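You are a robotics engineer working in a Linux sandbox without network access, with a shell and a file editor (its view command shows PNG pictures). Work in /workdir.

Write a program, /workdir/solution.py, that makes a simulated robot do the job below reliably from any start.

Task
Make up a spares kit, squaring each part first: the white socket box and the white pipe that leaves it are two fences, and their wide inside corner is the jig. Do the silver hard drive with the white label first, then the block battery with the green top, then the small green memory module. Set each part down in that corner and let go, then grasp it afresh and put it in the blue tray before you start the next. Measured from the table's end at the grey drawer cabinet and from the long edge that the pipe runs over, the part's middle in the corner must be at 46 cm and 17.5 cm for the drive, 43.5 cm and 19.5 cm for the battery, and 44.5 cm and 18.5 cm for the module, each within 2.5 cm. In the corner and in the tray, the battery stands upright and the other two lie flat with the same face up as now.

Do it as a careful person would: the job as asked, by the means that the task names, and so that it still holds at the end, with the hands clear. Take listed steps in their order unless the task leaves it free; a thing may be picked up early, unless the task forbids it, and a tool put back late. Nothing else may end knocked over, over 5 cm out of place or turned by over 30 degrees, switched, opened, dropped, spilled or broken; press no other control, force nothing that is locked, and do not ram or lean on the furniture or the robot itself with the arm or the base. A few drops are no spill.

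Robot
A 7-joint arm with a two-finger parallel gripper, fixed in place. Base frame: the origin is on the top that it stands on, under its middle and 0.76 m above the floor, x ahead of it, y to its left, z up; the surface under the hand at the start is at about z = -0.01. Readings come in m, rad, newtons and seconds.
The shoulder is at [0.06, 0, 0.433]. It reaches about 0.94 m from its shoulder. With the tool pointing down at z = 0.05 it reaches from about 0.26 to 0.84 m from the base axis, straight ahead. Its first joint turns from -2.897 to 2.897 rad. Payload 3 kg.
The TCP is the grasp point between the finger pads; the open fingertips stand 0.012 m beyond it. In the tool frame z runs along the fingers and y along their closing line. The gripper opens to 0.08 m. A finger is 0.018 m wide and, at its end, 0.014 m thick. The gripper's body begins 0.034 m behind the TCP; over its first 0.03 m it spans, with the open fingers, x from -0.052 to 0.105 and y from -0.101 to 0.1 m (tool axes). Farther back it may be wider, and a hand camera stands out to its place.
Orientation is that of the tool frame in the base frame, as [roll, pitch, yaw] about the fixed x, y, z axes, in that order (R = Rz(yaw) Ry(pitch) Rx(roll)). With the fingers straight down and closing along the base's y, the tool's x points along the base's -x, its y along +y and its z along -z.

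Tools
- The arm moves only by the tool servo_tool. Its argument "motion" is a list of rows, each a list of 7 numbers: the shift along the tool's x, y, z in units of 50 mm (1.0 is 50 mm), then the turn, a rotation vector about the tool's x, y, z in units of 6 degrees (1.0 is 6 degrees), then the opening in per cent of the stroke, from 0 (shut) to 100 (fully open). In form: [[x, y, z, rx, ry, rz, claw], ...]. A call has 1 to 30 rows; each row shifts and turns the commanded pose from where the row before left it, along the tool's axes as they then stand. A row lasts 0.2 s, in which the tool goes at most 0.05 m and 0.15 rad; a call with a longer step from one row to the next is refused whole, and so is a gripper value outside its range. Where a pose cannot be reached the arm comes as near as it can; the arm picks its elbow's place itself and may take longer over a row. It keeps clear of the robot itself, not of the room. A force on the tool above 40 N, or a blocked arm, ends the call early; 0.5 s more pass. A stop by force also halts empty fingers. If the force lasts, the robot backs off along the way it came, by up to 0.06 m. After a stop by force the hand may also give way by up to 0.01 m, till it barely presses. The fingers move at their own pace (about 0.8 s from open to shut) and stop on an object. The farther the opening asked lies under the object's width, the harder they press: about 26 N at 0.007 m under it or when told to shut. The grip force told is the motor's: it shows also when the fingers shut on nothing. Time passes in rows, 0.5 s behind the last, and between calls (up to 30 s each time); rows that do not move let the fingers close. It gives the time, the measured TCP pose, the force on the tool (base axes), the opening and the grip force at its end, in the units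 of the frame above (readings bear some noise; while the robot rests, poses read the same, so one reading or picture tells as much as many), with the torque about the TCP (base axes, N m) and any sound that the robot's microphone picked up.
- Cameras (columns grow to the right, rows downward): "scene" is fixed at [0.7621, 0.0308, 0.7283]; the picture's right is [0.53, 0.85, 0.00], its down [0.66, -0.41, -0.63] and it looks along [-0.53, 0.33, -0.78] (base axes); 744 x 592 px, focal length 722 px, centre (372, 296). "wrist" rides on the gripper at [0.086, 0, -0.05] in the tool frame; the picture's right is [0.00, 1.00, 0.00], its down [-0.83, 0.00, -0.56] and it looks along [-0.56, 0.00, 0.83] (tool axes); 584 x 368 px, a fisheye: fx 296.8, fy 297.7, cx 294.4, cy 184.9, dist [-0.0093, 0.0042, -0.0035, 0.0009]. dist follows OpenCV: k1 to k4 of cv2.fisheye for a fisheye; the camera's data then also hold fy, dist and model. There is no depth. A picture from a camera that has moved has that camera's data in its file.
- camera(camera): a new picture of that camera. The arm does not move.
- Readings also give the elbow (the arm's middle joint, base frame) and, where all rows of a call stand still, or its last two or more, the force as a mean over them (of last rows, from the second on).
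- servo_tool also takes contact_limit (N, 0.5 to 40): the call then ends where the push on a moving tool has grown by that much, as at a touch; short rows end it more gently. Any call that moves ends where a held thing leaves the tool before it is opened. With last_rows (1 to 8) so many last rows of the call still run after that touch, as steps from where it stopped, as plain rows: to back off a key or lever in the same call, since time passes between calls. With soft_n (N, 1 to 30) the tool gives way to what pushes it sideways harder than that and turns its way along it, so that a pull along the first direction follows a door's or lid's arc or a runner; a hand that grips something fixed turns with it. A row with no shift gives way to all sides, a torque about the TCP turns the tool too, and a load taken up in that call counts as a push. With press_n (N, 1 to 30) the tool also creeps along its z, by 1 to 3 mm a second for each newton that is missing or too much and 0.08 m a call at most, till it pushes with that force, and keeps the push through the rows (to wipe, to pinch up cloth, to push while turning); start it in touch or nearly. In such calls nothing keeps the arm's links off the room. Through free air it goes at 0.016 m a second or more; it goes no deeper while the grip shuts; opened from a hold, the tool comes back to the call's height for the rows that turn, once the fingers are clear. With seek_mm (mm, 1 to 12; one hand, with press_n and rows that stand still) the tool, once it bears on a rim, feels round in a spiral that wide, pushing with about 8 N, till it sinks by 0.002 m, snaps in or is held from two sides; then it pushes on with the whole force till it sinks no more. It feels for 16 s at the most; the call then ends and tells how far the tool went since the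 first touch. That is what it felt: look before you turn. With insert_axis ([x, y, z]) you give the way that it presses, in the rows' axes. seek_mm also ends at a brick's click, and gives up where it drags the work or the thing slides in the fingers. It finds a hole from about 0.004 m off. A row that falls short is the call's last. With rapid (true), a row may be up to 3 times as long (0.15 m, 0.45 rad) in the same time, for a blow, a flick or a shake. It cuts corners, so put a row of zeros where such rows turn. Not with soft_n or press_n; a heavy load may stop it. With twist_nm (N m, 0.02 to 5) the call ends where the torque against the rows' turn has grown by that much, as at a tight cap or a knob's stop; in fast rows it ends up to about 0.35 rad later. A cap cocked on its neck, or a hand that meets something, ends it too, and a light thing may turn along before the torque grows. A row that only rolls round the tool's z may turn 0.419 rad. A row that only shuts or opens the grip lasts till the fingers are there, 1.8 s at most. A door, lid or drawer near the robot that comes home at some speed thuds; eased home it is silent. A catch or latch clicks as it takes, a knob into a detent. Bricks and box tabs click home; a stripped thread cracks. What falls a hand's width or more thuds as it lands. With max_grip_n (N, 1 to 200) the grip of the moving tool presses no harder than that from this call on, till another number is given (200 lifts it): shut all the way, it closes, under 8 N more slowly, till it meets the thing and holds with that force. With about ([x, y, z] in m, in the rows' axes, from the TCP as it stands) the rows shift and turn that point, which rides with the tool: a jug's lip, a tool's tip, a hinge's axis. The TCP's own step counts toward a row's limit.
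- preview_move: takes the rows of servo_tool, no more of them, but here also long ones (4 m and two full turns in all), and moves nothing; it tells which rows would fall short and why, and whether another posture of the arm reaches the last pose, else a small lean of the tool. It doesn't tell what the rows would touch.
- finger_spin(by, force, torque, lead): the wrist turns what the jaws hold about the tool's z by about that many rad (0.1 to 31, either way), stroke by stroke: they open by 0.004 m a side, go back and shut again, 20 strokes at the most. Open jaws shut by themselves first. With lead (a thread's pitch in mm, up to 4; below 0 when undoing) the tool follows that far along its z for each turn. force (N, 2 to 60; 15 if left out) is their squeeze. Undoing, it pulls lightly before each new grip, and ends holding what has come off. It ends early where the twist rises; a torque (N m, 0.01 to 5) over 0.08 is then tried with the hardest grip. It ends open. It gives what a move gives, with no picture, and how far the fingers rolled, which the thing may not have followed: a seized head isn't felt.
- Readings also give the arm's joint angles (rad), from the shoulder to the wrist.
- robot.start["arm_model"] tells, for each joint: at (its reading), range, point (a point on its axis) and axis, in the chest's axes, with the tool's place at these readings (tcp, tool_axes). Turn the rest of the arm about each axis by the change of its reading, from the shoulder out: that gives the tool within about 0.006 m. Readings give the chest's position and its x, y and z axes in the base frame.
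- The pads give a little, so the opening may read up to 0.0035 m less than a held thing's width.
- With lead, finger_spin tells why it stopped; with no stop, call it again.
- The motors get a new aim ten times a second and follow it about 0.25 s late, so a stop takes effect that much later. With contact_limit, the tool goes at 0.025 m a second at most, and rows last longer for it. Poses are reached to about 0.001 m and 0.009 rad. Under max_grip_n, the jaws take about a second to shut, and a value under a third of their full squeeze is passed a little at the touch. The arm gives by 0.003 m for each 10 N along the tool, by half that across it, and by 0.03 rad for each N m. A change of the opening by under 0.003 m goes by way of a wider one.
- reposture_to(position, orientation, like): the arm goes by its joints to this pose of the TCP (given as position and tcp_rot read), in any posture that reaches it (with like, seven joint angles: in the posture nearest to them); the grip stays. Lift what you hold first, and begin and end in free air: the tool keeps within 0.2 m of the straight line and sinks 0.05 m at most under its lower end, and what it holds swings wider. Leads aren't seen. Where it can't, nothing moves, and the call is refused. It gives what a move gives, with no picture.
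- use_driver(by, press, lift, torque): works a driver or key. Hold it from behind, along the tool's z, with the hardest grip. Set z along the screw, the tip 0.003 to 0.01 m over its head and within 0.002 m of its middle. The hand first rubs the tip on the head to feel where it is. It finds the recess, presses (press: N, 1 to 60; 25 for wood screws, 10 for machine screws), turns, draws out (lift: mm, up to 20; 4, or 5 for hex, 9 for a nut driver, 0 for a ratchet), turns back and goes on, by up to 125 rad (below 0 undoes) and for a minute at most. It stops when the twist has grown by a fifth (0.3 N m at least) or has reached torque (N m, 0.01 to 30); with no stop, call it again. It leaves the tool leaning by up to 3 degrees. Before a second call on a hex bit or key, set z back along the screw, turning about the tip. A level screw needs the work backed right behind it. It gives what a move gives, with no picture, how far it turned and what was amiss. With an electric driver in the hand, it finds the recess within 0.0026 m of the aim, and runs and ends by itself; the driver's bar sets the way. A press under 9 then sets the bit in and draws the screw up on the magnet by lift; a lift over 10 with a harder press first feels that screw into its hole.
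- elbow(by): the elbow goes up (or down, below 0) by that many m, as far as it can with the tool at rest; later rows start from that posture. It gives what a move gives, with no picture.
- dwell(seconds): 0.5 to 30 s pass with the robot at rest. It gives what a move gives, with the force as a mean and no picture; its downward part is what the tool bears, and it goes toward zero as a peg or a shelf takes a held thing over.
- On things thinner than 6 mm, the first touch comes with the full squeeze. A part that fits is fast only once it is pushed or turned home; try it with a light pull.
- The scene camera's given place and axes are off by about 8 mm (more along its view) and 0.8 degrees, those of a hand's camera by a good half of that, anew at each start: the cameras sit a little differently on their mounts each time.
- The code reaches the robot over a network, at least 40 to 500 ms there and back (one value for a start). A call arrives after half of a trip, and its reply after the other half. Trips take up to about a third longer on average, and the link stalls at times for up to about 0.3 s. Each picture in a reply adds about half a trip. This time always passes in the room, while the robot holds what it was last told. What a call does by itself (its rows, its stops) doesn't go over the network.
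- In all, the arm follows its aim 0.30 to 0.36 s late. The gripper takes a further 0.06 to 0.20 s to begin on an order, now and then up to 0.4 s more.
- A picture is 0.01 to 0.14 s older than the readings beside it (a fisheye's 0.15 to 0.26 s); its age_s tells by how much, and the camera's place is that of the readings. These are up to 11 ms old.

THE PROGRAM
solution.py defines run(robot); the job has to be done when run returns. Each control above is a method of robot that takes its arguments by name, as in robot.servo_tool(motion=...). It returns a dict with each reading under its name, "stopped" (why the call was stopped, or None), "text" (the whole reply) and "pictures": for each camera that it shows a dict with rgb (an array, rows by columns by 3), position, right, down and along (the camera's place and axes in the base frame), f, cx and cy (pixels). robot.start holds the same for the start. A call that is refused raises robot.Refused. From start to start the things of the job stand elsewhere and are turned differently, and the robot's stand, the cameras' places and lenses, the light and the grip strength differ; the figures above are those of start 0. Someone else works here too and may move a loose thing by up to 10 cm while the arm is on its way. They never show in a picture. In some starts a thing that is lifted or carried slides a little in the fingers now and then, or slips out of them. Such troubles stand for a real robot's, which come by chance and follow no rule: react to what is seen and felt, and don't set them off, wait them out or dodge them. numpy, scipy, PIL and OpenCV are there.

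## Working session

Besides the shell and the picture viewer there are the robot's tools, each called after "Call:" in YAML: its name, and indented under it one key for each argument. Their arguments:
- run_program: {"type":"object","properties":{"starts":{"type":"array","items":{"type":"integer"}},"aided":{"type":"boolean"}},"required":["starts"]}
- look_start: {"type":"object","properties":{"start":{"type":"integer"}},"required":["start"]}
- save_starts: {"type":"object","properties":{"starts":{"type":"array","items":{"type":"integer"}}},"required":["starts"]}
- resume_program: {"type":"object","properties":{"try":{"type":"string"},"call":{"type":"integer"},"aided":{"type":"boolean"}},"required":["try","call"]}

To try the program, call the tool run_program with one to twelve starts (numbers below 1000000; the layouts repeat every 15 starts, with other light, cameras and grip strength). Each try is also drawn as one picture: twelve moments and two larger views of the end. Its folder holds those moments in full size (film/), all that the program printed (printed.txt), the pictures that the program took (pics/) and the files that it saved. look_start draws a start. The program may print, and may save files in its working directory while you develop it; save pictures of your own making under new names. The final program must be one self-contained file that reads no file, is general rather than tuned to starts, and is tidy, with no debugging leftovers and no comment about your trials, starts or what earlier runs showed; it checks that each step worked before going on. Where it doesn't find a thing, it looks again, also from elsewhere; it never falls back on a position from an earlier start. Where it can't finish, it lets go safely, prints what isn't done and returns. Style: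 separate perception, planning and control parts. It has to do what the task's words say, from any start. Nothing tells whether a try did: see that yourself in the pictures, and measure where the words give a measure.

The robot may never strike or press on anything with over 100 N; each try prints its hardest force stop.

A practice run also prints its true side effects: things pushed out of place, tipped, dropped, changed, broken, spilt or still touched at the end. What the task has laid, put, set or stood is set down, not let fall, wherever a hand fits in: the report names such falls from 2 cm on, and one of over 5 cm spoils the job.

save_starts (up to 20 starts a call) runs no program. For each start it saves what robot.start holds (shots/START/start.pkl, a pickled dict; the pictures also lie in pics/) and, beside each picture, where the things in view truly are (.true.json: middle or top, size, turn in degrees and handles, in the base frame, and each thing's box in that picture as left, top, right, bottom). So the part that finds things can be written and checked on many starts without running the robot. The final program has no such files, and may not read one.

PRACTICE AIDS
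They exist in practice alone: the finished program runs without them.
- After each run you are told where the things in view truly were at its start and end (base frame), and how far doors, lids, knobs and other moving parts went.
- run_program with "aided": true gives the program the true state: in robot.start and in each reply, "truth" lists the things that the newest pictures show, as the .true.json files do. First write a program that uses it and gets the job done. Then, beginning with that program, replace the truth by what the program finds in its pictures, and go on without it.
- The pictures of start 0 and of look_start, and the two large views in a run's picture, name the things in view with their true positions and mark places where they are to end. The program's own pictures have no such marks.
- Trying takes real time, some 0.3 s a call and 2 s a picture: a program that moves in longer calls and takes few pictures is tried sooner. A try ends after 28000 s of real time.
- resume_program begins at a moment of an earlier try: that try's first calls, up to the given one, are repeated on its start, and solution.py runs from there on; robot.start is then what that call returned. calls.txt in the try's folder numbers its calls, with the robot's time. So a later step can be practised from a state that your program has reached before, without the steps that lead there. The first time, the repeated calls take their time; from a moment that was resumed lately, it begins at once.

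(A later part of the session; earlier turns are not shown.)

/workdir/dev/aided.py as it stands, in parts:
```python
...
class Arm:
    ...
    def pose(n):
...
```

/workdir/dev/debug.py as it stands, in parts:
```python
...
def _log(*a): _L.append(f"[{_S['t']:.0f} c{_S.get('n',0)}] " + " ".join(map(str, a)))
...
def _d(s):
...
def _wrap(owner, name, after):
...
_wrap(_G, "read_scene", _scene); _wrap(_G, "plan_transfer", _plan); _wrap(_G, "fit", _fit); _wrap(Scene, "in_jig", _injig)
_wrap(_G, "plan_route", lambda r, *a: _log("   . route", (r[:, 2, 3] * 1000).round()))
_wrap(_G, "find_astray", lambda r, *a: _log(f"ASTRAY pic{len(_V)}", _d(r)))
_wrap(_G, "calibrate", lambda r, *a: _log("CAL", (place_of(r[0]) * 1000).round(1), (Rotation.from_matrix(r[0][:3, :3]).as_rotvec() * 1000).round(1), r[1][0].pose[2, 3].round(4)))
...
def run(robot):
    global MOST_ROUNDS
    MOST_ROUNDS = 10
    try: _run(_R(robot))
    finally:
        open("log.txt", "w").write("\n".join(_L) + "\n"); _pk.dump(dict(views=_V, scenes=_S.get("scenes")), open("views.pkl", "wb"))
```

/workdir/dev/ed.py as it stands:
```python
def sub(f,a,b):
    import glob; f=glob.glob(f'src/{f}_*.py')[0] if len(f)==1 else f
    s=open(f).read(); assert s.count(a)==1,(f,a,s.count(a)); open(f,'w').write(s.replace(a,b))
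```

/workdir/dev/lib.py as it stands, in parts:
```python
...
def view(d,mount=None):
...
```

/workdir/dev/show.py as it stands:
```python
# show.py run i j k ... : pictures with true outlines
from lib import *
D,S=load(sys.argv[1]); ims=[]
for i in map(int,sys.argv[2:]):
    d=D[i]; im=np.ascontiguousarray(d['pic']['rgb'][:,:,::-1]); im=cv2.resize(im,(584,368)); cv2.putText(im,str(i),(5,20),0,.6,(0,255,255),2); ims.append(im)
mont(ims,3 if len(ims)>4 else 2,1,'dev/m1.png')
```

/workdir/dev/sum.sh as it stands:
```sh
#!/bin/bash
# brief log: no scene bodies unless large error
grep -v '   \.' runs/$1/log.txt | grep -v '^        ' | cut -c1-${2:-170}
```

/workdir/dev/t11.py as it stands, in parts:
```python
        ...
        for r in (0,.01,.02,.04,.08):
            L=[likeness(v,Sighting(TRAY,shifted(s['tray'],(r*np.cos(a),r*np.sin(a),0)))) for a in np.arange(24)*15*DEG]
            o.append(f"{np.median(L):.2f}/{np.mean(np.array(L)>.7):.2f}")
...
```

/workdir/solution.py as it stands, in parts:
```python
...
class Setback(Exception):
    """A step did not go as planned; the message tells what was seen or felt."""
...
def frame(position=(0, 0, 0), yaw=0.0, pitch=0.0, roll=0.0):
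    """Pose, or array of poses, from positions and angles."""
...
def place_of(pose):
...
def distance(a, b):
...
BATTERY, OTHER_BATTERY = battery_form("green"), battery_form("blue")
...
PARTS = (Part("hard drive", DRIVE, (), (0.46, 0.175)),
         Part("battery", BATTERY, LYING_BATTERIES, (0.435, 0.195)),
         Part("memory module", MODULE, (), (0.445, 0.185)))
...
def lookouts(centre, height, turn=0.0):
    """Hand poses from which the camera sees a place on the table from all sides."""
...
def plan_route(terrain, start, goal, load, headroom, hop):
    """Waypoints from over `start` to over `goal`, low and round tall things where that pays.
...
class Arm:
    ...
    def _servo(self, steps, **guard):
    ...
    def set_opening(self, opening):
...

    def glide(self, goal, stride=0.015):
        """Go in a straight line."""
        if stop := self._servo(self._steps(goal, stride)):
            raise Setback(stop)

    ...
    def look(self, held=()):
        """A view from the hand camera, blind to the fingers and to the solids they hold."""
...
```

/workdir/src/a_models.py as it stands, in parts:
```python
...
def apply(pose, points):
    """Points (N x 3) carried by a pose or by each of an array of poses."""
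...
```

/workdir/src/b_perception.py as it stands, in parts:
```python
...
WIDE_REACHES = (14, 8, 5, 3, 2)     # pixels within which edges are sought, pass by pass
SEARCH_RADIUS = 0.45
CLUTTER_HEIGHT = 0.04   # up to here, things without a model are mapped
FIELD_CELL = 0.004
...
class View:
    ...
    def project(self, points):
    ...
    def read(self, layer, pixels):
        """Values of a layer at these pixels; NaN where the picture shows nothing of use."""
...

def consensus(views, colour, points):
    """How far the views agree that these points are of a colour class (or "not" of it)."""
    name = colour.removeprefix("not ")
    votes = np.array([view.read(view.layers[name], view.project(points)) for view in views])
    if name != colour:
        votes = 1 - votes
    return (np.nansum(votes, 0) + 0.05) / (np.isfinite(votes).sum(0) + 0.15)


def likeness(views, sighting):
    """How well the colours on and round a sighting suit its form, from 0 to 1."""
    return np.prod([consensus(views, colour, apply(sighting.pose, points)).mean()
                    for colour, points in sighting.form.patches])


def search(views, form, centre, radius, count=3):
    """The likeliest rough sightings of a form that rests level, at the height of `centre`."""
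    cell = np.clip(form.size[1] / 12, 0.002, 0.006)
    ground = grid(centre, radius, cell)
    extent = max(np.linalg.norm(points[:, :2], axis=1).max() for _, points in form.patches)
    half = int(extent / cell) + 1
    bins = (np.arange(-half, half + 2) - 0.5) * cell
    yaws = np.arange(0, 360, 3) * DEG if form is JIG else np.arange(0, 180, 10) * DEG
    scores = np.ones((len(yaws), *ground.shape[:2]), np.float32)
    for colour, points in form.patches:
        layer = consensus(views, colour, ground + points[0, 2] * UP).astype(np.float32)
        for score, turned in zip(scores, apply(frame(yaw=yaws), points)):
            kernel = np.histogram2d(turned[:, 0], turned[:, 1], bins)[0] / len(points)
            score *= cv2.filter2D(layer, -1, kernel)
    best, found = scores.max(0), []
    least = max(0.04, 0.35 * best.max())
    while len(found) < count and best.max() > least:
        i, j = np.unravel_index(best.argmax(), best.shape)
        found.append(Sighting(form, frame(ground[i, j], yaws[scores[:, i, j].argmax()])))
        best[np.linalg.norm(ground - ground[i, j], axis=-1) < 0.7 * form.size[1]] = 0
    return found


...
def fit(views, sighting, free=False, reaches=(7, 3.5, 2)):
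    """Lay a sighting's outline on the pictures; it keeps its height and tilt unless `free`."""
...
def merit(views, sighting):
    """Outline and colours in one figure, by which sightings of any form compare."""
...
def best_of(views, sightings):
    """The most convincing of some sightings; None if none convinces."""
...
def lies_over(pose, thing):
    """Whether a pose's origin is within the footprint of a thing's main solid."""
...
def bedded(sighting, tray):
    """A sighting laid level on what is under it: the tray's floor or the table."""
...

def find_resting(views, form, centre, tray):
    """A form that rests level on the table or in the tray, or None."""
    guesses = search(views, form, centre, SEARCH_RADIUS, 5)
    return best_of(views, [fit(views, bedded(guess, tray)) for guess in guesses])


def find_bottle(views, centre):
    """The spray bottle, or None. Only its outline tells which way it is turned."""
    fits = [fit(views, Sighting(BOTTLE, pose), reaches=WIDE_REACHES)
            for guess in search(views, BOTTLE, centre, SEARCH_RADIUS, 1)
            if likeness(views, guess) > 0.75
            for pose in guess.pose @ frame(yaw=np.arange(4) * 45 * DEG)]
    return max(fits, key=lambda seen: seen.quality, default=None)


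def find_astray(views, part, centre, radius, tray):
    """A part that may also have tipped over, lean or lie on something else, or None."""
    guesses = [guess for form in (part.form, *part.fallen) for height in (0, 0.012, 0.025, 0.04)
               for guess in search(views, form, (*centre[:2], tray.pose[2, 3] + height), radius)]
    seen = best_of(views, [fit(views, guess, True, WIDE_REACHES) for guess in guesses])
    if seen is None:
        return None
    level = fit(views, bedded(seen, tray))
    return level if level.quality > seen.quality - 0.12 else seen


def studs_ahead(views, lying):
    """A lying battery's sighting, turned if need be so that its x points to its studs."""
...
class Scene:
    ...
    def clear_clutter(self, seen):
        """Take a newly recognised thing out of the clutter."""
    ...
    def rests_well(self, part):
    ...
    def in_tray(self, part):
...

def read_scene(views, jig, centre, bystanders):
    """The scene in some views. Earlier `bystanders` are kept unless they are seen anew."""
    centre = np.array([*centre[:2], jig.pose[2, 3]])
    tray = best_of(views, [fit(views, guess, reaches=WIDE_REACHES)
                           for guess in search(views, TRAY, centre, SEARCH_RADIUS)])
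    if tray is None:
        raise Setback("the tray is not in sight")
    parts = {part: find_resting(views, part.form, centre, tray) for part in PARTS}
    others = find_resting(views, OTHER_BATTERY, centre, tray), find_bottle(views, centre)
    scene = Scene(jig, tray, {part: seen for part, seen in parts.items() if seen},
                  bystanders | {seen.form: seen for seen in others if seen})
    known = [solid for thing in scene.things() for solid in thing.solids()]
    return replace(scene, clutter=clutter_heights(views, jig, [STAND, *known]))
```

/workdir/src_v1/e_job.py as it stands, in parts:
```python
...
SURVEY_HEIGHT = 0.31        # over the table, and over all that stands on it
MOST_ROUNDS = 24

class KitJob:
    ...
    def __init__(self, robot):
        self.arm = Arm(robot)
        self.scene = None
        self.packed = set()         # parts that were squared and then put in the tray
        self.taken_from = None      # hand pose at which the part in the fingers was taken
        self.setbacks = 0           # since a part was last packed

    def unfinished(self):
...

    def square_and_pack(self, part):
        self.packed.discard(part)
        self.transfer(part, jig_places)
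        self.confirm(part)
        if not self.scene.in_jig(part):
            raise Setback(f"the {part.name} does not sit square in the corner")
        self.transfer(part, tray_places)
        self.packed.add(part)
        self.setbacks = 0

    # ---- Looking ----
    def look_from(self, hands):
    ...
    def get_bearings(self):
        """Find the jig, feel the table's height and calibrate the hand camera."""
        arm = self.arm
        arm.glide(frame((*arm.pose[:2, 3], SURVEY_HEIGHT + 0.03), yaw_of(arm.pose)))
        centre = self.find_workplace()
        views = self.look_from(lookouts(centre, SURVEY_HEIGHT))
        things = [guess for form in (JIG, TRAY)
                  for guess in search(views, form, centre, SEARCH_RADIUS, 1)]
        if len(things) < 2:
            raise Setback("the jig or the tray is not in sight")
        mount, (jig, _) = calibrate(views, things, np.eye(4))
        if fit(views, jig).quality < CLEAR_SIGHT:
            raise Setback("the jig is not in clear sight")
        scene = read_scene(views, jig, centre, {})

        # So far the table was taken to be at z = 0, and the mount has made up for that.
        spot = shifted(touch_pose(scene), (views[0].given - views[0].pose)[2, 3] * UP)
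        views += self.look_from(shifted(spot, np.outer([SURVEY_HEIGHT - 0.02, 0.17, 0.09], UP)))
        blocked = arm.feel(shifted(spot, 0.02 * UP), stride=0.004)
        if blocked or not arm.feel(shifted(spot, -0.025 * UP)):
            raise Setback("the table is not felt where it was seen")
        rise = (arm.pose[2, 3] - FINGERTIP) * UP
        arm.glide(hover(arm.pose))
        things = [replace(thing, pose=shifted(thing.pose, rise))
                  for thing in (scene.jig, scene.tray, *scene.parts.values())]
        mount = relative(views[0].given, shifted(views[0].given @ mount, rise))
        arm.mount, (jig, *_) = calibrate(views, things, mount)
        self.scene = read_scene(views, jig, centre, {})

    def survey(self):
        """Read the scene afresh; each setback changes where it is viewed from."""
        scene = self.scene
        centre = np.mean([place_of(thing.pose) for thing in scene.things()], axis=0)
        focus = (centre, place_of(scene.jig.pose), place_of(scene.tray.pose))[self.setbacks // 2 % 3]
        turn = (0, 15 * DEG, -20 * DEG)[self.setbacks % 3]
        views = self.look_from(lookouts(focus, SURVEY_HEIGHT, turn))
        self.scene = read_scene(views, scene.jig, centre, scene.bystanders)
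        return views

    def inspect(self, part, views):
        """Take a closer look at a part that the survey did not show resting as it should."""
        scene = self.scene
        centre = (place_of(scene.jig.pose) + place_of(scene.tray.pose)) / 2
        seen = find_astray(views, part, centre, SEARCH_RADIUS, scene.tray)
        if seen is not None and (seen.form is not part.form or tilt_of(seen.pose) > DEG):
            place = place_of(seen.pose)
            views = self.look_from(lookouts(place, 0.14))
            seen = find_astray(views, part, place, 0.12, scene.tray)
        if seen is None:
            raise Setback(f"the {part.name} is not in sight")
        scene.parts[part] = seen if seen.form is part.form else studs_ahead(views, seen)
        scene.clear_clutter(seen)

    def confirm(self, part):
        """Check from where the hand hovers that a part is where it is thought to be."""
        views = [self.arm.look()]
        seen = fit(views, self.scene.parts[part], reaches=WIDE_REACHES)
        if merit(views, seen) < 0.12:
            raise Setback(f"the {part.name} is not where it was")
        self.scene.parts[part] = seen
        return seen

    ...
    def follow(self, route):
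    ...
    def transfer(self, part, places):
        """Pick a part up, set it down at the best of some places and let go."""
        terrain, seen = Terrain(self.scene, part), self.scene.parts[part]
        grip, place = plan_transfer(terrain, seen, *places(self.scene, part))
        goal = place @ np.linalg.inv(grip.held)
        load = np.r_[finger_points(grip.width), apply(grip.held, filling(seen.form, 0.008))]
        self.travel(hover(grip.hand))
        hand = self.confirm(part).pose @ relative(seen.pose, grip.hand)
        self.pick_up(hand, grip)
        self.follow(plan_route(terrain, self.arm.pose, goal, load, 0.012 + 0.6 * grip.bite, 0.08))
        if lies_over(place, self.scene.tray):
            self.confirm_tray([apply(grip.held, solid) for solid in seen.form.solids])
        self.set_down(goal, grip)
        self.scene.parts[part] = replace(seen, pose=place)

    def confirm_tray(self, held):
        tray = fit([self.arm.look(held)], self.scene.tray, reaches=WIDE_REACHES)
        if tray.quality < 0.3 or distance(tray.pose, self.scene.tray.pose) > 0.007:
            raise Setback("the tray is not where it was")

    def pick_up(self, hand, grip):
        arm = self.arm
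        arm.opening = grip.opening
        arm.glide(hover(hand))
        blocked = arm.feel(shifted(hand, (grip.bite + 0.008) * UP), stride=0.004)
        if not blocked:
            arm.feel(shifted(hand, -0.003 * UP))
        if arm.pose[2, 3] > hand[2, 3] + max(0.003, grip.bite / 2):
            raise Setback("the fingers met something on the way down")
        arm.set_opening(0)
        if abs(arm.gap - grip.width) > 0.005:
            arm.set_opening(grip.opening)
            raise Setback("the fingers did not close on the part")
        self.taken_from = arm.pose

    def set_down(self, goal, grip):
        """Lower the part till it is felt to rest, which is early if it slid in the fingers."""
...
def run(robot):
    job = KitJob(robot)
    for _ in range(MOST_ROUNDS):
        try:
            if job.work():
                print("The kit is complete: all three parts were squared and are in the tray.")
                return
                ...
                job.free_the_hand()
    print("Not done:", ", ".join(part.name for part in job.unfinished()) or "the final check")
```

```bash
cd /workdir && python3 - <<'E'
import sys; sys.path.insert(0,'dev')
from ed import sub
s=open('src/b_perception.py').read()
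a=s[s.index('def consensus('):s.index('def likeness(')]
sub('b',a,'''def votes(views, colour, points):
    """Per view, how far these points are of a colour class (or "not" of it); NaN if unseen."""
    name = colour.removeprefix("not ")
    values = np.array([view.read(view.layers[name], view.project(points)) for view in views])
    return values if name == colour else 1 - values


def consensus(views, colour, points):
    """How far the views agree that these points are of a colour class."""
    cast = votes(views, colour, points)
    return (np.nansum(cast, 0) + 0.05) / (np.isfinite(cast).sum(0) + 0.15)


def agreement(views, sighting):
    """Share of the colours on and round a sighting that suit it, among those in sight."""
    cast = np.hstack([votes(views, colour, apply(sighting.pose, points))
                      for colour, points in sighting.form.patches])
    return (np.nansum(cast) + 1) / (np.isfinite(cast).sum() + 1)


''')
E
sed -i 's/likeness(v,/agreement(v,/; s/>.7)/>.85)/' dev/t11.py; python3 dev/t11.py 006_start0 007_start{1,2,3,4}
```

```text
006_start0 17 0.07 0.99/1.00 0.89/0.71 0.71/0.04 0.54/0.00 0.46/0.00
006_start0 31 0.017 0.99/1.00 0.89/0.62 0.72/0.00 0.53/0.00 0.45/0.00
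006_start0 40 0.03 0.90/1.00 0.82/0.38 0.65/0.00 0.45/0.00 0.42/0.00
007_start1 23 0.07 1.00/1.00 0.86/0.54 0.69/0.04 0.49/0.00 0.48/0.00
007_start1 32 0.017 1.00/1.00 0.86/0.50 0.71/0.00 0.51/0.00 0.45/0.00
007_start2 17 0.07 1.00/1.00 0.86/0.58 0.62/0.25 0.42/0.08 0.45/0.04
007_start2 26 0.07 1.00/1.00 0.86/0.58 0.60/0.25 0.43/0.12 0.44/0.04
007_start2 41 0.07 0.99/1.00 0.87/0.67 0.70/0.04 0.44/0.00 0.36/0.08
007_start2 50 0.017 1.00/1.00 0.88/0.62 0.69/0.08 0.42/0.00 0.41/0.00
007_start2 59 0.03 0.98/1.00 0.86/0.58 0.71/0.21 0.44/0.12 0.40/0.00
007_start3 31 0.07 0.99/1.00 0.86/0.58 0.71/0.08 0.53/0.00 0.45/0.00
007_start3 48 0.017 0.99/1.00 0.85/0.54 0.73/0.00 0.52/0.00 0.45/0.00
007_start3 57 0.03 0.95/1.00 0.86/0.54 0.67/0.00 0.43/0.00 0.42/0.00
007_start4 17 0.07 0.98/1.00 0.88/0.75 0.69/0.04 0.52/0.04 0.48/0.00
007_start4 26 0.017 1.00/1.00 0.84/0.42 0.71/0.04 0.51/0.00 0.45/0.00
007_start4 35 0.03 0.95/1.00 0.85/0.50 0.67/0.00 0.45/0.00 0.44/0.00
```

```bash
cd /workdir && python3 - <<'E'
import sys; sys.path.insert(0,'dev')
from ed import sub
s=open('src/b_perception.py').read()
sub('b','''SEARCH_RADIUS = 0.45
''','''SEARCH_RADIUS = 0.45    # round the middle of the workplace
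STRAY_RADIUS = 0.15     # round the place where a part was left
''')
sub('b',s[s.index('def find_resting('):s.index('def find_bottle(')],'''def search_areas(views, form, areas, height):
    """Rough sightings at one height, from each of some areas (centre, radius)."""
    return [guess for centre, radius in areas
            for guess in search(views, form, (*centre[:2], height), radius)]


def find_resting(views, form, areas, tray):
    """A form that rests level on the table or in the tray, or None."""
    guesses = search_areas(views, form, areas, tray.pose[2, 3])
    return best_of(views, [fit(views, bedded(guess, tray)) for guess in guesses])


''')
sub('b',s[s.index('def find_astray('):s.index('    seen = best_of(views, [fit(views, guess, True')],'''def find_astray(views, part, areas, tray):
    """A part that may also have tipped over, lean or lie on something else, or None."""
    guesses = [guess for form in (part.form, *part.fallen) for height in (0, 0.012, 0.025, 0.04)
               for guess in search_areas(views, form, areas, tray.pose[2, 3] + height)]
''')
sub('b','def search(views, form, centre, radius, count=3):','def search(views, form, centre, radius, count=4):')
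sub('b','''def read_scene(views, jig, centre, bystanders):
    """The scene in some views. Earlier `bystanders` are kept unless they are seen anew."""
''','''def read_scene(views, jig, centre, left_at, bystanders):
    """The scene in some views. Earlier `bystanders` are kept unless they are seen anew.

    Parts are sought all round `centre`, and more keenly round the poses in `left_at`.
    """
''')
sub('b','''    parts = {part: find_resting(views, part.form, centre, tray) for part in PARTS}
    others = find_resting(views, OTHER_BATTERY, centre, tray), find_bottle(views, centre)
''','''
    def find(form, pose):
        areas = (centre, SEARCH_RADIUS), (place_of(pose), STRAY_RADIUS)
        return find_resting(views, form, areas, tray)

    parts = {part: find(part.form, left_at.get(part, frame(centre))) for part in PARTS}
    others = find(OTHER_BATTERY, frame(centre)), find_bottle(views, centre)
''')
s=open('src/e_job.py').read()
sub('e',s[s.index('        self.packed = set()'):s.index('    def square_and_pack')],'''        self.left_at = {}           # Part: pose at which it was last seen well or let go
        self.packed = set()         # parts that were squared and then put in the tray
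        self.taken_from = None      # hand pose at which the part in the fingers was taken
        self.setbacks = 0           # since a part was last picked up

    def work(self):
        """One round. Returns whether its survey showed the kit complete."""
        if self.scene is None:
            self.get_bearings()
        views = self.survey()
        for part in PARTS:
            if not self.has_stayed(part):
                self.inspect(part, views)
            if not self.scene.in_tray(part):
                self.packed.discard(part)
            if not self.scene.rests_well(part):
                self.transfer(part, spare_places)
                return False
            if part not in self.packed:
                self.square_and_pack(part)
                return False
        return True

''')
sub('e','''        self.packed.discard(part)
        self.transfer(part, jig_places)''','''        self.transfer(part, jig_places)''')
sub('e','''        self.packed.add(part)
        self.setbacks = 0
''','''        self.packed.add(part)
''')
sub('e','        scene = read_scene(views, jig, centre, {})\n','        scene = read_scene(views, jig, centre, {}, {})\n')
sub('e','''        self.scene = read_scene(views, jig, centre, {})
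''','''        self.scene = read_scene(views, jig, centre, {}, {})
        self.left_at = {part: seen.pose for part, seen in self.scene.parts.items()
                        if seen.quality > 0.7}
''')
sub('e','read_scene(views, scene.jig, centre, scene.bystanders)','read_scene(views, scene.jig, centre, self.left_at, scene.bystanders)')
s=open('src/e_job.py').read()
sub('e',s[s.index('    def inspect('):s.index('    def confirm(')],'''    def has_stayed(self, part):
        return (part in self.scene.parts and part in self.left_at
                and distance(self.scene.parts[part].pose, self.left_at[part]) < 0.006)

    def inspect(self, part, views):
        """Take a close look at a part that the survey did not show where it was left."""
        scene = self.scene
        centre = (place_of(scene.jig.pose) + place_of(scene.tray.pose)) / 2
        spot = place_of(self.left_at.get(part, frame(centre)))
        rough = find_astray(views, part, ((centre, SEARCH_RADIUS), (spot, STRAY_RADIUS)), scene.tray)
        if rough is not None:
            spot = place_of(rough.pose)
        views = self.look_from(lookouts(np.r_[spot[:2], centre[2]], CLOSE_HEIGHT))
        seen = find_astray(views, part, [(spot, STRAY_RADIUS)], scene.tray)
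        if seen is None:
            raise Setback(f"the {part.name} is not in sight")
        scene.parts[part] = seen if seen.form is part.form else studs_ahead(views, seen)
        scene.clear_clutter(seen)
        self.left_at[part] = seen.pose

''')
sub('e','''MOST_ROUNDS = 24''','''CLOSE_HEIGHT = 0.15
MOST_ROUNDS = 24''')
s=open('src/e_job.py').read()
sub('e',s[s.index('        self.pick_up(hand, grip)\n'):s.index('    def pick_up(')],'''        self.pick_up(hand, grip)
        try:
            headroom = 0.012 + 0.6 * grip.bite
            self.follow(plan_route(terrain, self.arm.pose, goal, load, headroom, 0.08))
            if lies_over(place, self.scene.tray):
                self.confirm_tray([apply(grip.held, solid) for solid in seen.form.solids])
            self.set_down(goal, grip)
        except Setback:
            self.left_at[part] = self.arm.pose
            raise
        self.scene.parts[part], self.left_at[part] = replace(seen, pose=place), place

    def confirm_tray(self, held):
        if agreement([self.arm.look(held)], self.scene.tray) < 0.8:
            raise Setback("the tray is not where it was")

''')
sub('e','''        arm.set_opening(0)
''','''        arm.shut()
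''')
sub('e','''        self.taken_from = arm.pose

''','''        self.taken_from, self.setbacks = arm.pose, 0

''')
sub('e','''    print("Not done:", ", ".join(part.name for part in job.unfinished()) or "the final check")''','''    missing = [part.name for part in PARTS if part not in job.packed]
    print("Not done:", ", ".join(missing) or "the final check of the tray")''')
sub('d','''    def glide(''','''    def shut(self):
        """Close the fingers gently till they meet something, then with all their force."""
        self.opening = 0
        for force in (7, 200):
            self._servo(np.zeros((3, 6)), max_grip_n=force)

    def glide(''')
sub('dev/debug.py','''_wrap(_G, "plan_route"''','''_wrap(_G, "agreement", lambda r, *a: _log(f"TRAY pic{len(_V)-1} tray {r:.2f}"))
_wrap(_G, "plan_route"''')
sub('dev/debug.py','''_log(f"ASTRAY pic{len(_V)}", _d(r)))''','''_log(f"ASTRAY pic{len(_V)}", _d(r), r and f"m{merit(a[0], r):.2f}"))''')
sub('dev/debug.py','MOST_ROUNDS = 10','MOST_ROUNDS = 12')
E
cat src/*.py dev/debug.py > solution.py; python3 -m pyflakes solution.py 2>&1 | head; python3 -c "import solution"
```

```text
python3.13: No module named pyflakes
```

Call:
run_program:
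  starts: [5,6,7,8,9]
  aided: true

```text
start 5: the program ran to its end; ended at 440 s after 262 calls; force stops 0; side effects: none; picture: runs/008_start5/film.png
truly, at the start (base frame, m): spare hard drive middle [0.404, 0.482, -0.006], turned -126.0 degrees; blue parts tray top [0.267, 0.593, -0.007], turned -132.0 degrees; block battery middle [0.438, 0.344, 0.014], turned -74.0 degrees; spare memory module middle [0.276, 0.335, -0.008], turned -147.0 degrees; dusting brush middle [0.143, 0.435, -0.006], turned -51.0 degrees; blue parts tray middle [0.267, 0.593, -0.001], turned -132.0 degrees
truly, at the end (base frame, m): spare hard drive middle [0.245, 0.572, -0.002], turned -42.0 degrees; blue parts tray top [0.267, 0.593, -0.007], turned -132.0 degrees; block battery middle [0.275, 0.661, 0.018], turned -42.0 degrees; spare memory module middle [0.316, 0.613, -0.004], turned -132.0 degrees; socket box switch middle [0.517, 0.48, 0.035], turned to 12.0 degrees (shut -12.0, open 12.0); blue parts tray middle [0.267, 0.593, -0.001], turned -132.0 degrees; block battery middle [0.359, 0.289, 0.014], turned -150.0 degrees; hair dryer plug middle [0.665, 0.629, 0.039], turned -135.0 degrees; dusting brush middle [0.143, 0.435, -0.006], turned -51.0 degrees; foam wiping pad middle [0.576, 0.308, 0.002]; insulating tape middle [0.509, 0.241, 0.0], turned -135.0 degrees; flux cleaner bottle middle [0.41, 0.142, 0.102], turned 115.0 degrees
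truly, parts that move: socket box switch turns from -12 (shut) to 12 (open) degrees: 12 at the start, 12 to 12 on the way, 12 at the end; flux cleaner bottle trigger turns from 0 (shut) to 20 (open) degrees: -0 at the start, -0 to -0 on the way, -0 at the end
The kit is complete: all three parts were squared and are in the tray.

start 6: the program ran to its end; ended at 434 s after 266 calls; force stops 0; side effects: none; picture: runs/008_start6/film.png
truly, at the start (base frame, m): spare hard drive middle [0.384, 0.305, -0.006], turned -127.0 degrees; orange work table top [0.751, 0.907, -0.01], turned -135.0 degrees; blue parts tray top [0.206, 0.461, -0.007], turned -132.0 degrees; block battery middle [0.328, 0.221, 0.014], turned -15.0 degrees; spare memory module middle [0.231, 0.292, -0.008], turned -147.0 degrees; blue parts tray middle [0.206, 0.461, -0.001], turned -132.0 degrees; dusting brush middle [0.082, 0.303, -0.006], turned -51.0 degrees; block battery middle [0.298, 0.157, 0.014], turned -150.0 degrees; socket box switch middle [0.517, 0.41, 0.035], turned to 12.0 degrees (shut -12.0, open 12.0); flux cleaner bottle middle [0.41, 0.071, 0.102], turned 115.0 degrees; flux cleaner bottle trigger middle [0.423, 0.043, 0.17], turned to -0.0 degrees (shut 0.0, open 20.0); insulating tape middle [0.509, 0.17, 0.0], turned -135.0 degrees; foam wiping pad middle [0.576, 0.237, 0.002]
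truly, at the end (base frame, m): spare hard drive middle [0.23, 0.486, -0.002], turned 138.0 degrees; blue parts tray top [0.207, 0.462, -0.007], turned -132.0 degrees; block battery middle [0.141, 0.448, 0.018], turned -42.0 degrees; spare memory module middle [0.19, 0.413, -0.004], turned -132.0 degrees; socket box switch middle [0.517, 0.41, 0.035], turned to 12.0 degrees (shut -12.0, open 12.0); blue parts tray middle [0.207, 0.462, -0.001], turned -132.0 degrees; block battery middle [0.298, 0.157, 0.014], turned -150.0 degrees; flux cleaner bottle trigger middle [0.423, 0.043, 0.17], turned to -0.0 degrees (shut 0.0, open 20.0); dusting brush middle [0.082, 0.303, -0.006], turned -51.0 degrees; flux cleaner bottle middle [0.41, 0.071, 0.102], turned 115.0 degrees; insulating tape middle [0.509, 0.17, 0.0], turned -135.0 degrees; foam wiping pad middle [0.576, 0.237, 0.002]
truly, parts that move: socket box switch turns from -12 (shut) to 12 (open) degrees: 12 at the start, 12 to 12 on the way, 12 at the end; flux cleaner bottle trigger turns from 0 (shut) to 20 (open) degrees: -0 at the start, -0 to -0 on the way, -0 at the end
The kit is complete: all three parts were squared and are in the tray.

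start 7: the program ran to its end; ended at 633 s after 314 calls; force stops 0; side effects: none; picture: runs/008_start7/film.png
truly, at the start (base frame, m): spare hard drive middle [0.406, 0.345, -0.006], turned -127.0 degrees; blue parts tray top [0.274, 0.476, -0.007], turned -132.0 degrees; block battery middle [0.404, 0.241, 0.014], turned -3.0 degrees; spare memory module middle [0.278, 0.292, -0.008], turned -147.0 degrees; blue parts tray middle [0.274, 0.476, -0.001], turned -132.0 degrees; dusting brush middle [0.15, 0.318, -0.006], turned -51.0 degrees; socket box switch middle [0.517, 0.41, 0.035], turned to 12.0 degrees (shut -12.0, open 12.0); block battery middle [0.366, 0.172, 0.014], turned -150.0 degrees
truly, at the end (base frame, m): spare hard drive middle [0.298, 0.501, -0.002], turned -42.0 degrees; blue parts tray top [0.274, 0.476, -0.007], turned -132.0 degrees; block battery middle [0.266, 0.409, 0.018], turned 137.0 degrees; spare memory module middle [0.229, 0.452, -0.004], turned 48.0 degrees; socket box switch middle [0.517, 0.41, 0.035], turned to 12.0 degrees (shut -12.0, open 12.0); blue parts tray middle [0.274, 0.476, -0.001], turned -132.0 degrees; block battery middle [0.366, 0.172, 0.014], turned -150.0 degrees; flux cleaner bottle trigger middle [0.423, 0.043, 0.17], turned to -0.0 degrees (shut 0.0, open 20.0); foam wiping pad middle [0.576, 0.237, 0.002]; dusting brush middle [0.15, 0.318, -0.006], turned -51.0 degrees; flux cleaner bottle middle [0.41, 0.071, 0.102], turned 115.0 degrees; insulating tape middle [0.509, 0.17, 0.0], turned -135.0 degrees; hair dryer plug middle [0.665, 0.559, 0.039], turned -135.0 degrees
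truly, parts that move: socket box switch turns from -12 (shut) to 12 (open) degrees: 12 at the start, 12 to 12 on the way, 12 at the end; flux cleaner bottle trigger turns from 0 (shut) to 20 (open) degrees: -0 at the start, -0 to -0 on the way, -0 at the end
Setback: the memory module is not where it was
The kit is complete: all three parts were squared and are in the tray.

start 8: the program ran to its end; ended at 469 s after 269 calls; force stops 0; side effects: none; picture: runs/008_start8/film.png
truly, at the start (base frame, m): spare hard drive middle [0.544, 0.01, -0.006], turned -172.0 degrees; orange work table top [1.173, 0.16, -0.01], turned 180.0 degrees; blue parts tray top [0.471, 0.23, -0.007], turned -177.0 degrees; block battery middle [0.39, -0.016, 0.014], turned -28.0 degrees; spare memory module middle [0.317, 0.045, -0.008], turned 168.0 degrees; flux cleaner bottle trigger middle [0.33, -0.219, 0.17], turned to -0.0 degrees (shut 0.0, open 20.0); flux cleaner bottle middle [0.34, -0.19, 0.102], turned 70.0 degrees; socket box switch middle [0.655, -0.026, 0.035], turned to 12.0 degrees (shut -12.0, open 12.0); block battery middle [0.321, -0.05, 0.014], turned 165.0 degrees; insulating tape middle [0.48, -0.19, 0.0], turned 180.0 degrees; foam wiping pad middle [0.575, -0.19, 0.002]; blue parts tray middle [0.471, 0.23, -0.001], turned -177.0 degrees; dusting brush middle [0.272, 0.206, -0.006], turned -96.0 degrees; hair dryer plug middle [0.865, -0.025, 0.039], turned 180.0 degrees
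truly, at the end (base frame, m): spare hard drive middle [0.504, 0.233, -0.002], turned -87.0 degrees; blue parts tray top [0.471, 0.23, -0.007], turned -177.0 degrees; block battery middle [0.417, 0.187, 0.018], turned 93.0 degrees; spare memory module middle [0.419, 0.247, -0.004], turned -177.0 degrees; socket box switch middle [0.655, -0.026, 0.035], turned to 12.0 degrees (shut -12.0, open 12.0); blue parts tray middle [0.471, 0.23, -0.001], turned -177.0 degrees; block battery middle [0.321, -0.05, 0.014], turned 165.0 degrees; flux cleaner bottle trigger middle [0.33, -0.219, 0.17], turned to -0.0 degrees (shut 0.0, open 20.0); flux cleaner bottle middle [0.34, -0.19, 0.102], turned 70.0 degrees; dusting brush middle [0.272, 0.206, -0.006], turned -96.0 degrees; insulating tape middle [0.48, -0.19, 0.0], turned 180.0 degrees; foam wiping pad middle [0.575, -0.19, 0.002]
truly, parts that move: flux cleaner bottle trigger turns from 0 (shut) to 20 (open) degrees: -0 at the start, -0 to -0 on the way, -0 at the end; socket box switch turns from -12 (shut) to 12 (open) degrees: 12 at the start, 12 to 12 on the way, 12 at the end; top spares cabinet drawer slides from 0 (shut) to 355 (open) mm: 0 at the start, 0 to 0 on the way, 0 at the end
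The kit is complete: all three parts were squared and are in the tray.

start 9: the program ran to its end; ended at 454 s after 265 calls; force stops 0; side effects: none; picture: runs/008_start9/film.png
truly, at the start (base frame, m): spare hard drive middle [0.406, 0.414, -0.006], turned -127.0 degrees; blue parts tray top [0.22, 0.475, -0.007], turned -132.0 degrees; block battery middle [0.373, 0.288, 0.014], turned -14.0 degrees; spare memory module middle [0.197, 0.303, -0.008], turned -147.0 degrees; blue parts tray middle [0.22, 0.475, -0.001], turned -132.0 degrees; dusting brush middle [0.096, 0.317, -0.006], turned -51.0 degrees; socket box switch middle [0.517, 0.41, 0.035], turned to 12.0 degrees (shut -12.0, open 12.0); block battery middle [0.312, 0.17, 0.014], turned -150.0 degrees
truly, at the end (base frame, m): spare hard drive middle [0.241, 0.498, -0.002], turned 138.0 degrees; blue parts tray top [0.22, 0.475, -0.007], turned -132.0 degrees; block battery middle [0.212, 0.406, 0.018], turned -42.0 degrees; spare memory module middle [0.169, 0.451, -0.004], turned 48.0 degrees; socket box switch middle [0.517, 0.41, 0.035], turned to 12.0 degrees (shut -12.0, open 12.0); blue parts tray middle [0.22, 0.475, -0.001], turned -132.0 degrees; block battery middle [0.312, 0.17, 0.014], turned -150.0 degrees; flux cleaner bottle trigger middle [0.423, 0.043, 0.17], turned to -0.0 degrees (shut 0.0, open 20.0); dusting brush middle [0.096, 0.317, -0.006], turned -51.0 degrees; flux cleaner bottle middle [0.41, 0.071, 0.102], turned 115.0 degrees; foam wiping pad middle [0.576, 0.237, 0.002]; insulating tape middle [0.509, 0.17, 0.0], turned -135.0 degrees; hair dryer plug middle [0.665, 0.559, 0.039], turned -135.0 degrees
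truly, parts that move: socket box switch turns from -12 (shut) to 12 (open) degrees: 12 at the start, 12 to 12 on the way, 12 at the end; flux cleaner bottle trigger turns from 0 (shut) to 20 (open) degrees: -0 at the start, -0 to -0 on the way, -0 at the end
The kit is complete: all three parts were squared and are in the tray.
```

```bash
cd /workdir; ls runs/008_start7 | head -20; du -sh runs; df -h . | tail -1; cat > dev/brief.py <<'E'
import sys,re,glob
for pat in sys.argv[1:]:
  for f in sorted(glob.glob(f'runs/{pat}*/log.txt'),key=lambda f:int(re.search(r'start(\d+)',f)[1])):
    L=open(f).read().split('\n'); o=[]
    jig=[re.sub(r'.*INJIG \w* ?(\w)\w+ (\w)\w+ ',r'\1\2',l).replace('. ',',').replace(' ','').replace('.','').replace('None','') for l in L if 'INJIG' in l]
    looks=[float(re.search(r' m([\d.]+)',l)[1]) for l in L if 'LOOK' in l]
    tray=[float(l.split()[-1]) for l in L if 'TRAY pic' in l]
    sc={}
    for l in L:
        if l.startswith('        '): sc.setdefault(l.split()[0],[]).append(float(l.split()[-1][1:]))
    print(f.split('/')[1],*jig,'look',sorted(looks)[:2],'tray',min(tray+[9]),'n',sum('SCENE' in l for l in L),' '.join(f"{k[:3]}:{len(v)}/{min(v)}" for k,v in sc.items()))
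    for l in L:
        if re.search('STOP|REFUSED|SOUND|SETBACK|ASTRAY',l) and not ('STOP' in l and 'left the tool' in l): print('     ',l[:135])
E
python3 dev/brief.py 008; grep '   \.' runs/008_start5/log.txt | sed -n '72,100p' | cut -c1-125
```

```text
calls.txt
film
film.png
log.txt
pics
printed.txt
solution.py
views.pkl
969M	runs
/dev/vda        252G  2.4G   79G   3% /
008_start5 dT[4,-13][4,-13] rT[2,-6][2,-6] mT[4,-12][4,-12] look [0.39, 0.46] tray 0.95 n 6 jig:6/0.0 tra:6/0.45 dri:6/0.32 bat:12/0.32 mod:6/0.41 bot:6/0.15
008_start6 dT[4,-14][4,-15] rT[2,-5][3,-6] mT[4,-12][3,-13] look [0.59, 0.66] tray 0.9 n 6 jig:6/0.0 tra:6/0.68 dri:6/0.48 bat:12/0.37 mod:6/0.38 bot:6/0.13
[138 c81]    . servo_tool 1  [0.6298, 0.4492, 0.0623] F [0.2, 0.2, 0.0] gap 0.0791 q [ 0.64  1.11  0.04  1.31 -0.05  0.72 -1.
[141 c82]    . servo_tool 12 3 [0.6299, 0.4502, 0.0175] F [-0.2, 0.0, 0.8] gap 0.0791 q [ 0.64  1.23  0.04  1.2  -0.06  0.72 
[145 c83]    . servo_tool 19 3 [0.632, 0.4488, 0.0024] F [0.4, 0.1, 0.7] gap 0.0788 q [ 0.63  1.27  0.04  1.16 -0.07  0.71 -1
[147 c84]    . servo_tool 3  [0.6318, 0.4487, 0.0025] F [0.1, 1.2, 0.4] gap 0.0699 q [ 0.63  1.27  0.05  1.16 -0.06  0.71 -1.
[149 c85]    . servo_tool 3  [0.6318, 0.4487, 0.0026] F [-0.2, 0.8, 0.1] gap 0.069 q [ 0.63  1.27  0.05  1.16 -0.06  0.71 -1.
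[149 c85]    . route [58. 59. 64. 64. 64. 37. 36. 36.]
[152 c86]    . servo_tool 4  [0.6308, 0.4485, 0.0573] F [0.2, 0.1, -0.9] gap 0.069 q [ 0.62  1.12  0.06  1.29 -0.07  0.73 -1.
[154 c87]    . reposture_to 0  [0.575, 0.3989, 0.0592] F [0.2, -0.4, -1.5] gap 0.069 q [ 0.62  0.92  0.03  1.7  -0.04  0.52 -
[155 c88]    . reposture_to 0  [0.5183, 0.349, 0.0638] F [0.1, 0.5, -1.4] gap 0.069 q [ 0.62  0.77  0.03  2.02 -0.07  0.35 -1
[156 c89]    . reposture_to 0  [0.4635, 0.3931, 0.0634] F [-0.1, 0.6, -1.2] gap 0.069 q [ 0.73  0.75  0.03  2.07 -0.08  0.32 
[157 c90]    . reposture_to 0  [0.4097, 0.4372, 0.0631] F [0.0, 0.1, -0.7] gap 0.069 q [ 0.87  0.74  0.02  2.08 -0.05  0.32 -
[159 c91]    . reposture_to 0  [0.3545, 0.4813, 0.0366] F [-0.2, 0.0, -1.2] gap 0.069 q [ 0.99  0.82  0.02  2.03 -0.06  0.29 
[160 c92]    . reposture_to 0  [0.2999, 0.5245, 0.0365] F [-0.3, 0.0, -0.1] gap 0.069 q [ 1.11  0.84  0.03  1.98 -0.06  0.32 
[161 c93]    . reposture_to 0  [0.2449, 0.5692, 0.0361] F [0.4, -0.5, -1.0] gap 0.069 q [ 1.25  0.88  0.    1.9  -0.01  0.37 
[162 c94]    . dwell 0  [0.2449, 0.5692, 0.0362] F [-0.1, 0.2, -0.6] gap 0.069 q [ 1.25  0.88  0.    1.9  -0.01  0.37 -1.15] 
[164 c96]    . servo_tool 6 3 [0.2453, 0.5693, 0.0207] F [-0.3, -0.4, -0.5] gap 0.069 q [ 1.25  0.92  0.    1.87 -0.01  0.35 
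[168 c97]    . servo_tool 24 3 [0.2459, 0.5708, 0.0065] F [-0.2, 0.8, 0.9] gap 0.069 q [ 1.24  0.96  0.01  1.84 -0.02  0.34 -
[170 c98]    . servo_tool 3  [0.2459, 0.5708, 0.0064] F [-1.1, 0.0, 0.5] gap 0.0791 q [ 1.24  0.96  0.01  1.84 -0.02  0.34 -1
[172 c99]    . servo_tool 7  [0.2445, 0.5693, 0.0668] F [0.5, 0.1, -0.2] gap 0.0791 q [ 1.24  0.8   0.02  1.94 -0.03  0.4  -1
[173 c100]    . servo_tool 3  [0.2447, 0.5693, 0.0668] F [-0.2, 0.3, 0.1] gap 0.0791 q [ 1.24  0.8   0.02  1.94 -0.03  0.4  -
[173 c100]    . route [ 67. 184. 301.]
[176 c101]    . reposture_to 0  [0.2724, 0.4954, 0.1837] F [-0.1, -0.3, 0.5] gap 0.0791 q [ 1.14  0.4   0.02  2.26 -0.01  0.4
[179 c102]    . reposture_to 0  [0.3014, 0.4214, 0.3005] F [0.1, 0.5, -0.4] gap 0.0791 q [ 1.07  0.02 -0.02  2.42  0.01  0.7 
[180 c103]    . servo_tool 1  [0.3013, 0.4215, 0.3005] F [-0.9, 0.6, 0.6] gap 0.0791 q [ 1.07  0.01 -0.02  2.43 -0.    0.69  
[181 c104]    . dwell 0  [0.3013, 0.4215, 0.3005] F [-0.8, 0.0, -0.3] gap 0.0791 q [ 1.07  0.01 -0.02  2.43 -0.    0.69  1.54
[181 c105]    . route [300. 301.]
[182 c106]    . servo_tool 1  [0.3013, 0.4217, 0.3005] F [-0.2, 0.6, 0.0] gap 0.0791 q [ 1.07  0.02 -0.02  2.42 -0.    0.71  
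[184 c107]    . reposture_to 0  [0.3072, 0.3464, 0.3007] F [1.0, 0.2, 1.7] gap 0.0791 q [ 0.94 -0.15  0.    2.62  0.    0.66 
[185 c108]    . servo_tool 1  [0.3071, 0.3466, 0.3006] F [-0.1, -0.4, 0.6] gap 0.0791 q [ 0.94 -0.15  0.01  2.62 -0.01  0.67 Traceback (most recent call last):
  File "/workdir/dev/brief.py", line 7, in <module>
    tray=[float(l.split()[-1]) for l in L if 'TRAY pic' in l]
          ~~~~~^^^^^^^^^^^^^^^
ValueError: could not convert string to float: 'm0.54'
```

View /workdir/runs/008_start7/film.png

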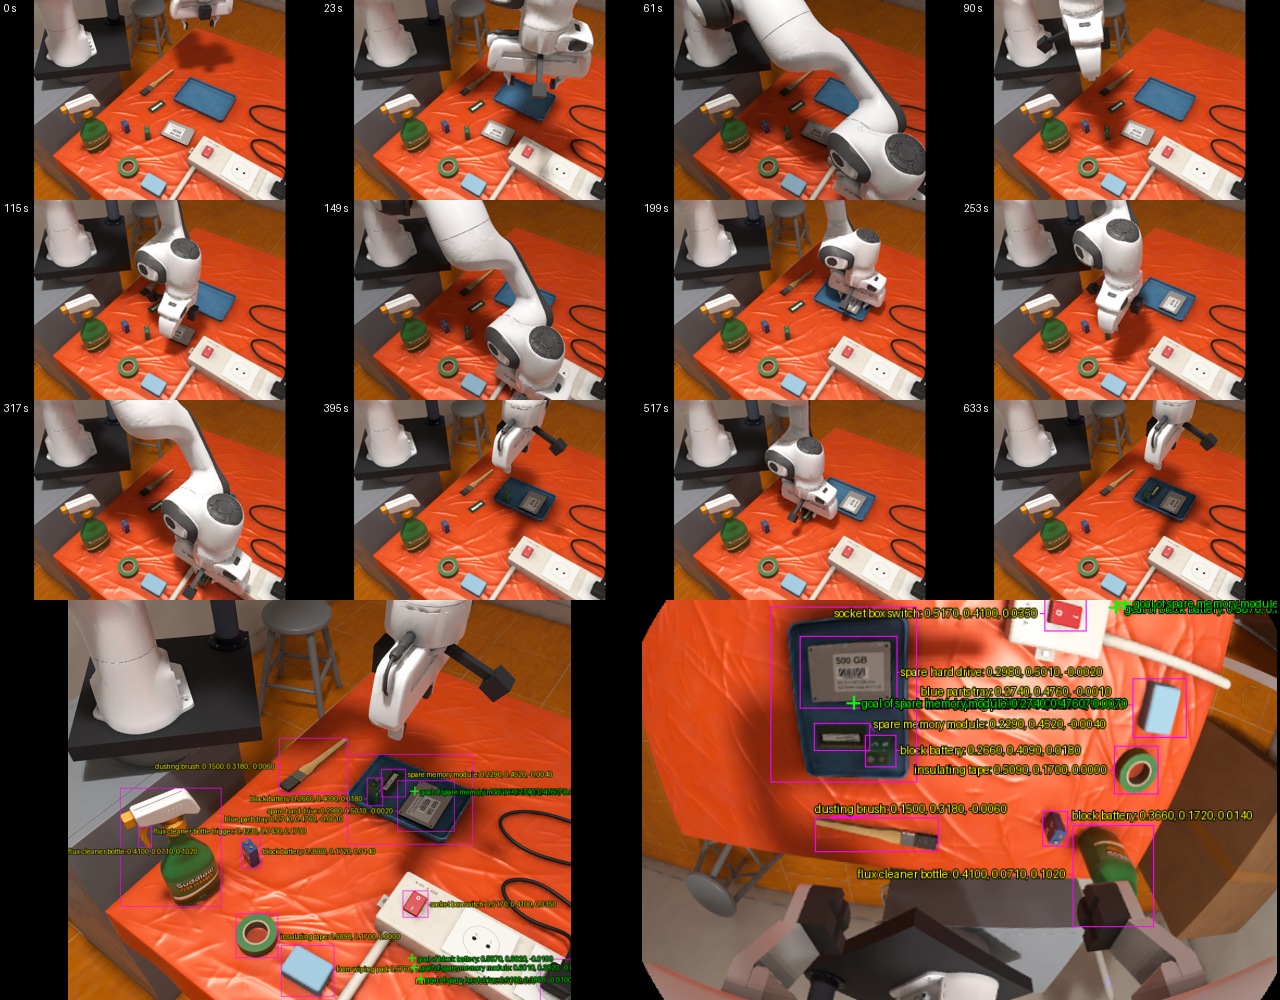

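```bash
cd /workdir && sed -i "s/if 'TRAY pic' in l/if '] TRAY pic' in l/" dev/brief.py && python3 dev/brief.py 008
```

```text
008_start5 dT[4,-13][4,-13] rT[2,-6][2,-6] mT[4,-12][4,-12] look [0.39, 0.46] tray 0.95 n 6 jig:6/0.0 tra:6/0.45 dri:6/0.32 bat:12/0.32 mod:6/0.41 bot:6/0.15
008_start6 dT[4,-14][4,-15] rT[2,-5][3,-6] mT[4,-12][3,-13] look [0.59, 0.66] tray 0.9 n 6 jig:6/0.0 tra:6/0.68 dri:6/0.48 bat:12/0.37 mod:6/0.38 bot:6/0.13
008_start7 dT[4,-14][5,-13] rT[2,-6][2,-7] mT[4,-13][4,-13] look [0.0, 0.42] tray 0.93 n 7 jig:7/0.0 tra:7/0.6 dri:7/0.43 bat:14/0.39 mod:7/0.32 bot:7/0.16
      [408 c195] SETBACK in work the memory module is not where it was
      [449 c220] ASTRAY pic38 module2 [ 0.328  0.325 -0.01 ] y138 t0 q0.98 err [0.1 0.1] -0d tilt 0 m0.54
      [492 c242] ASTRAY pic43 module2 [ 0.328  0.325 -0.01 ] y138 t0 q0.99 err [-0.3  0.2] -0d tilt 0 m0.72
008_start8 dT[3,-14][4,-14] rT[2,-6][2,-6] mT[4,-11][4,-12] look [0.28, 0.42] tray 0.92 n 6 jig:6/0.0 tra:6/0.52 dri:6/0.53 bat:12/0.36 mod:6/0.37 bot:6/0.15
008_start9 dT[3,-13][4,-13] rT[2,-7][3,-7] mT[4,-12][5,-12] look [0.34, 0.43] tray 0.95 n 6 jig:6/0.0 tra:6/0.63 dri:6/0.66 bat:12/0.4 mod:6/0.4 bot:6/0.16
```

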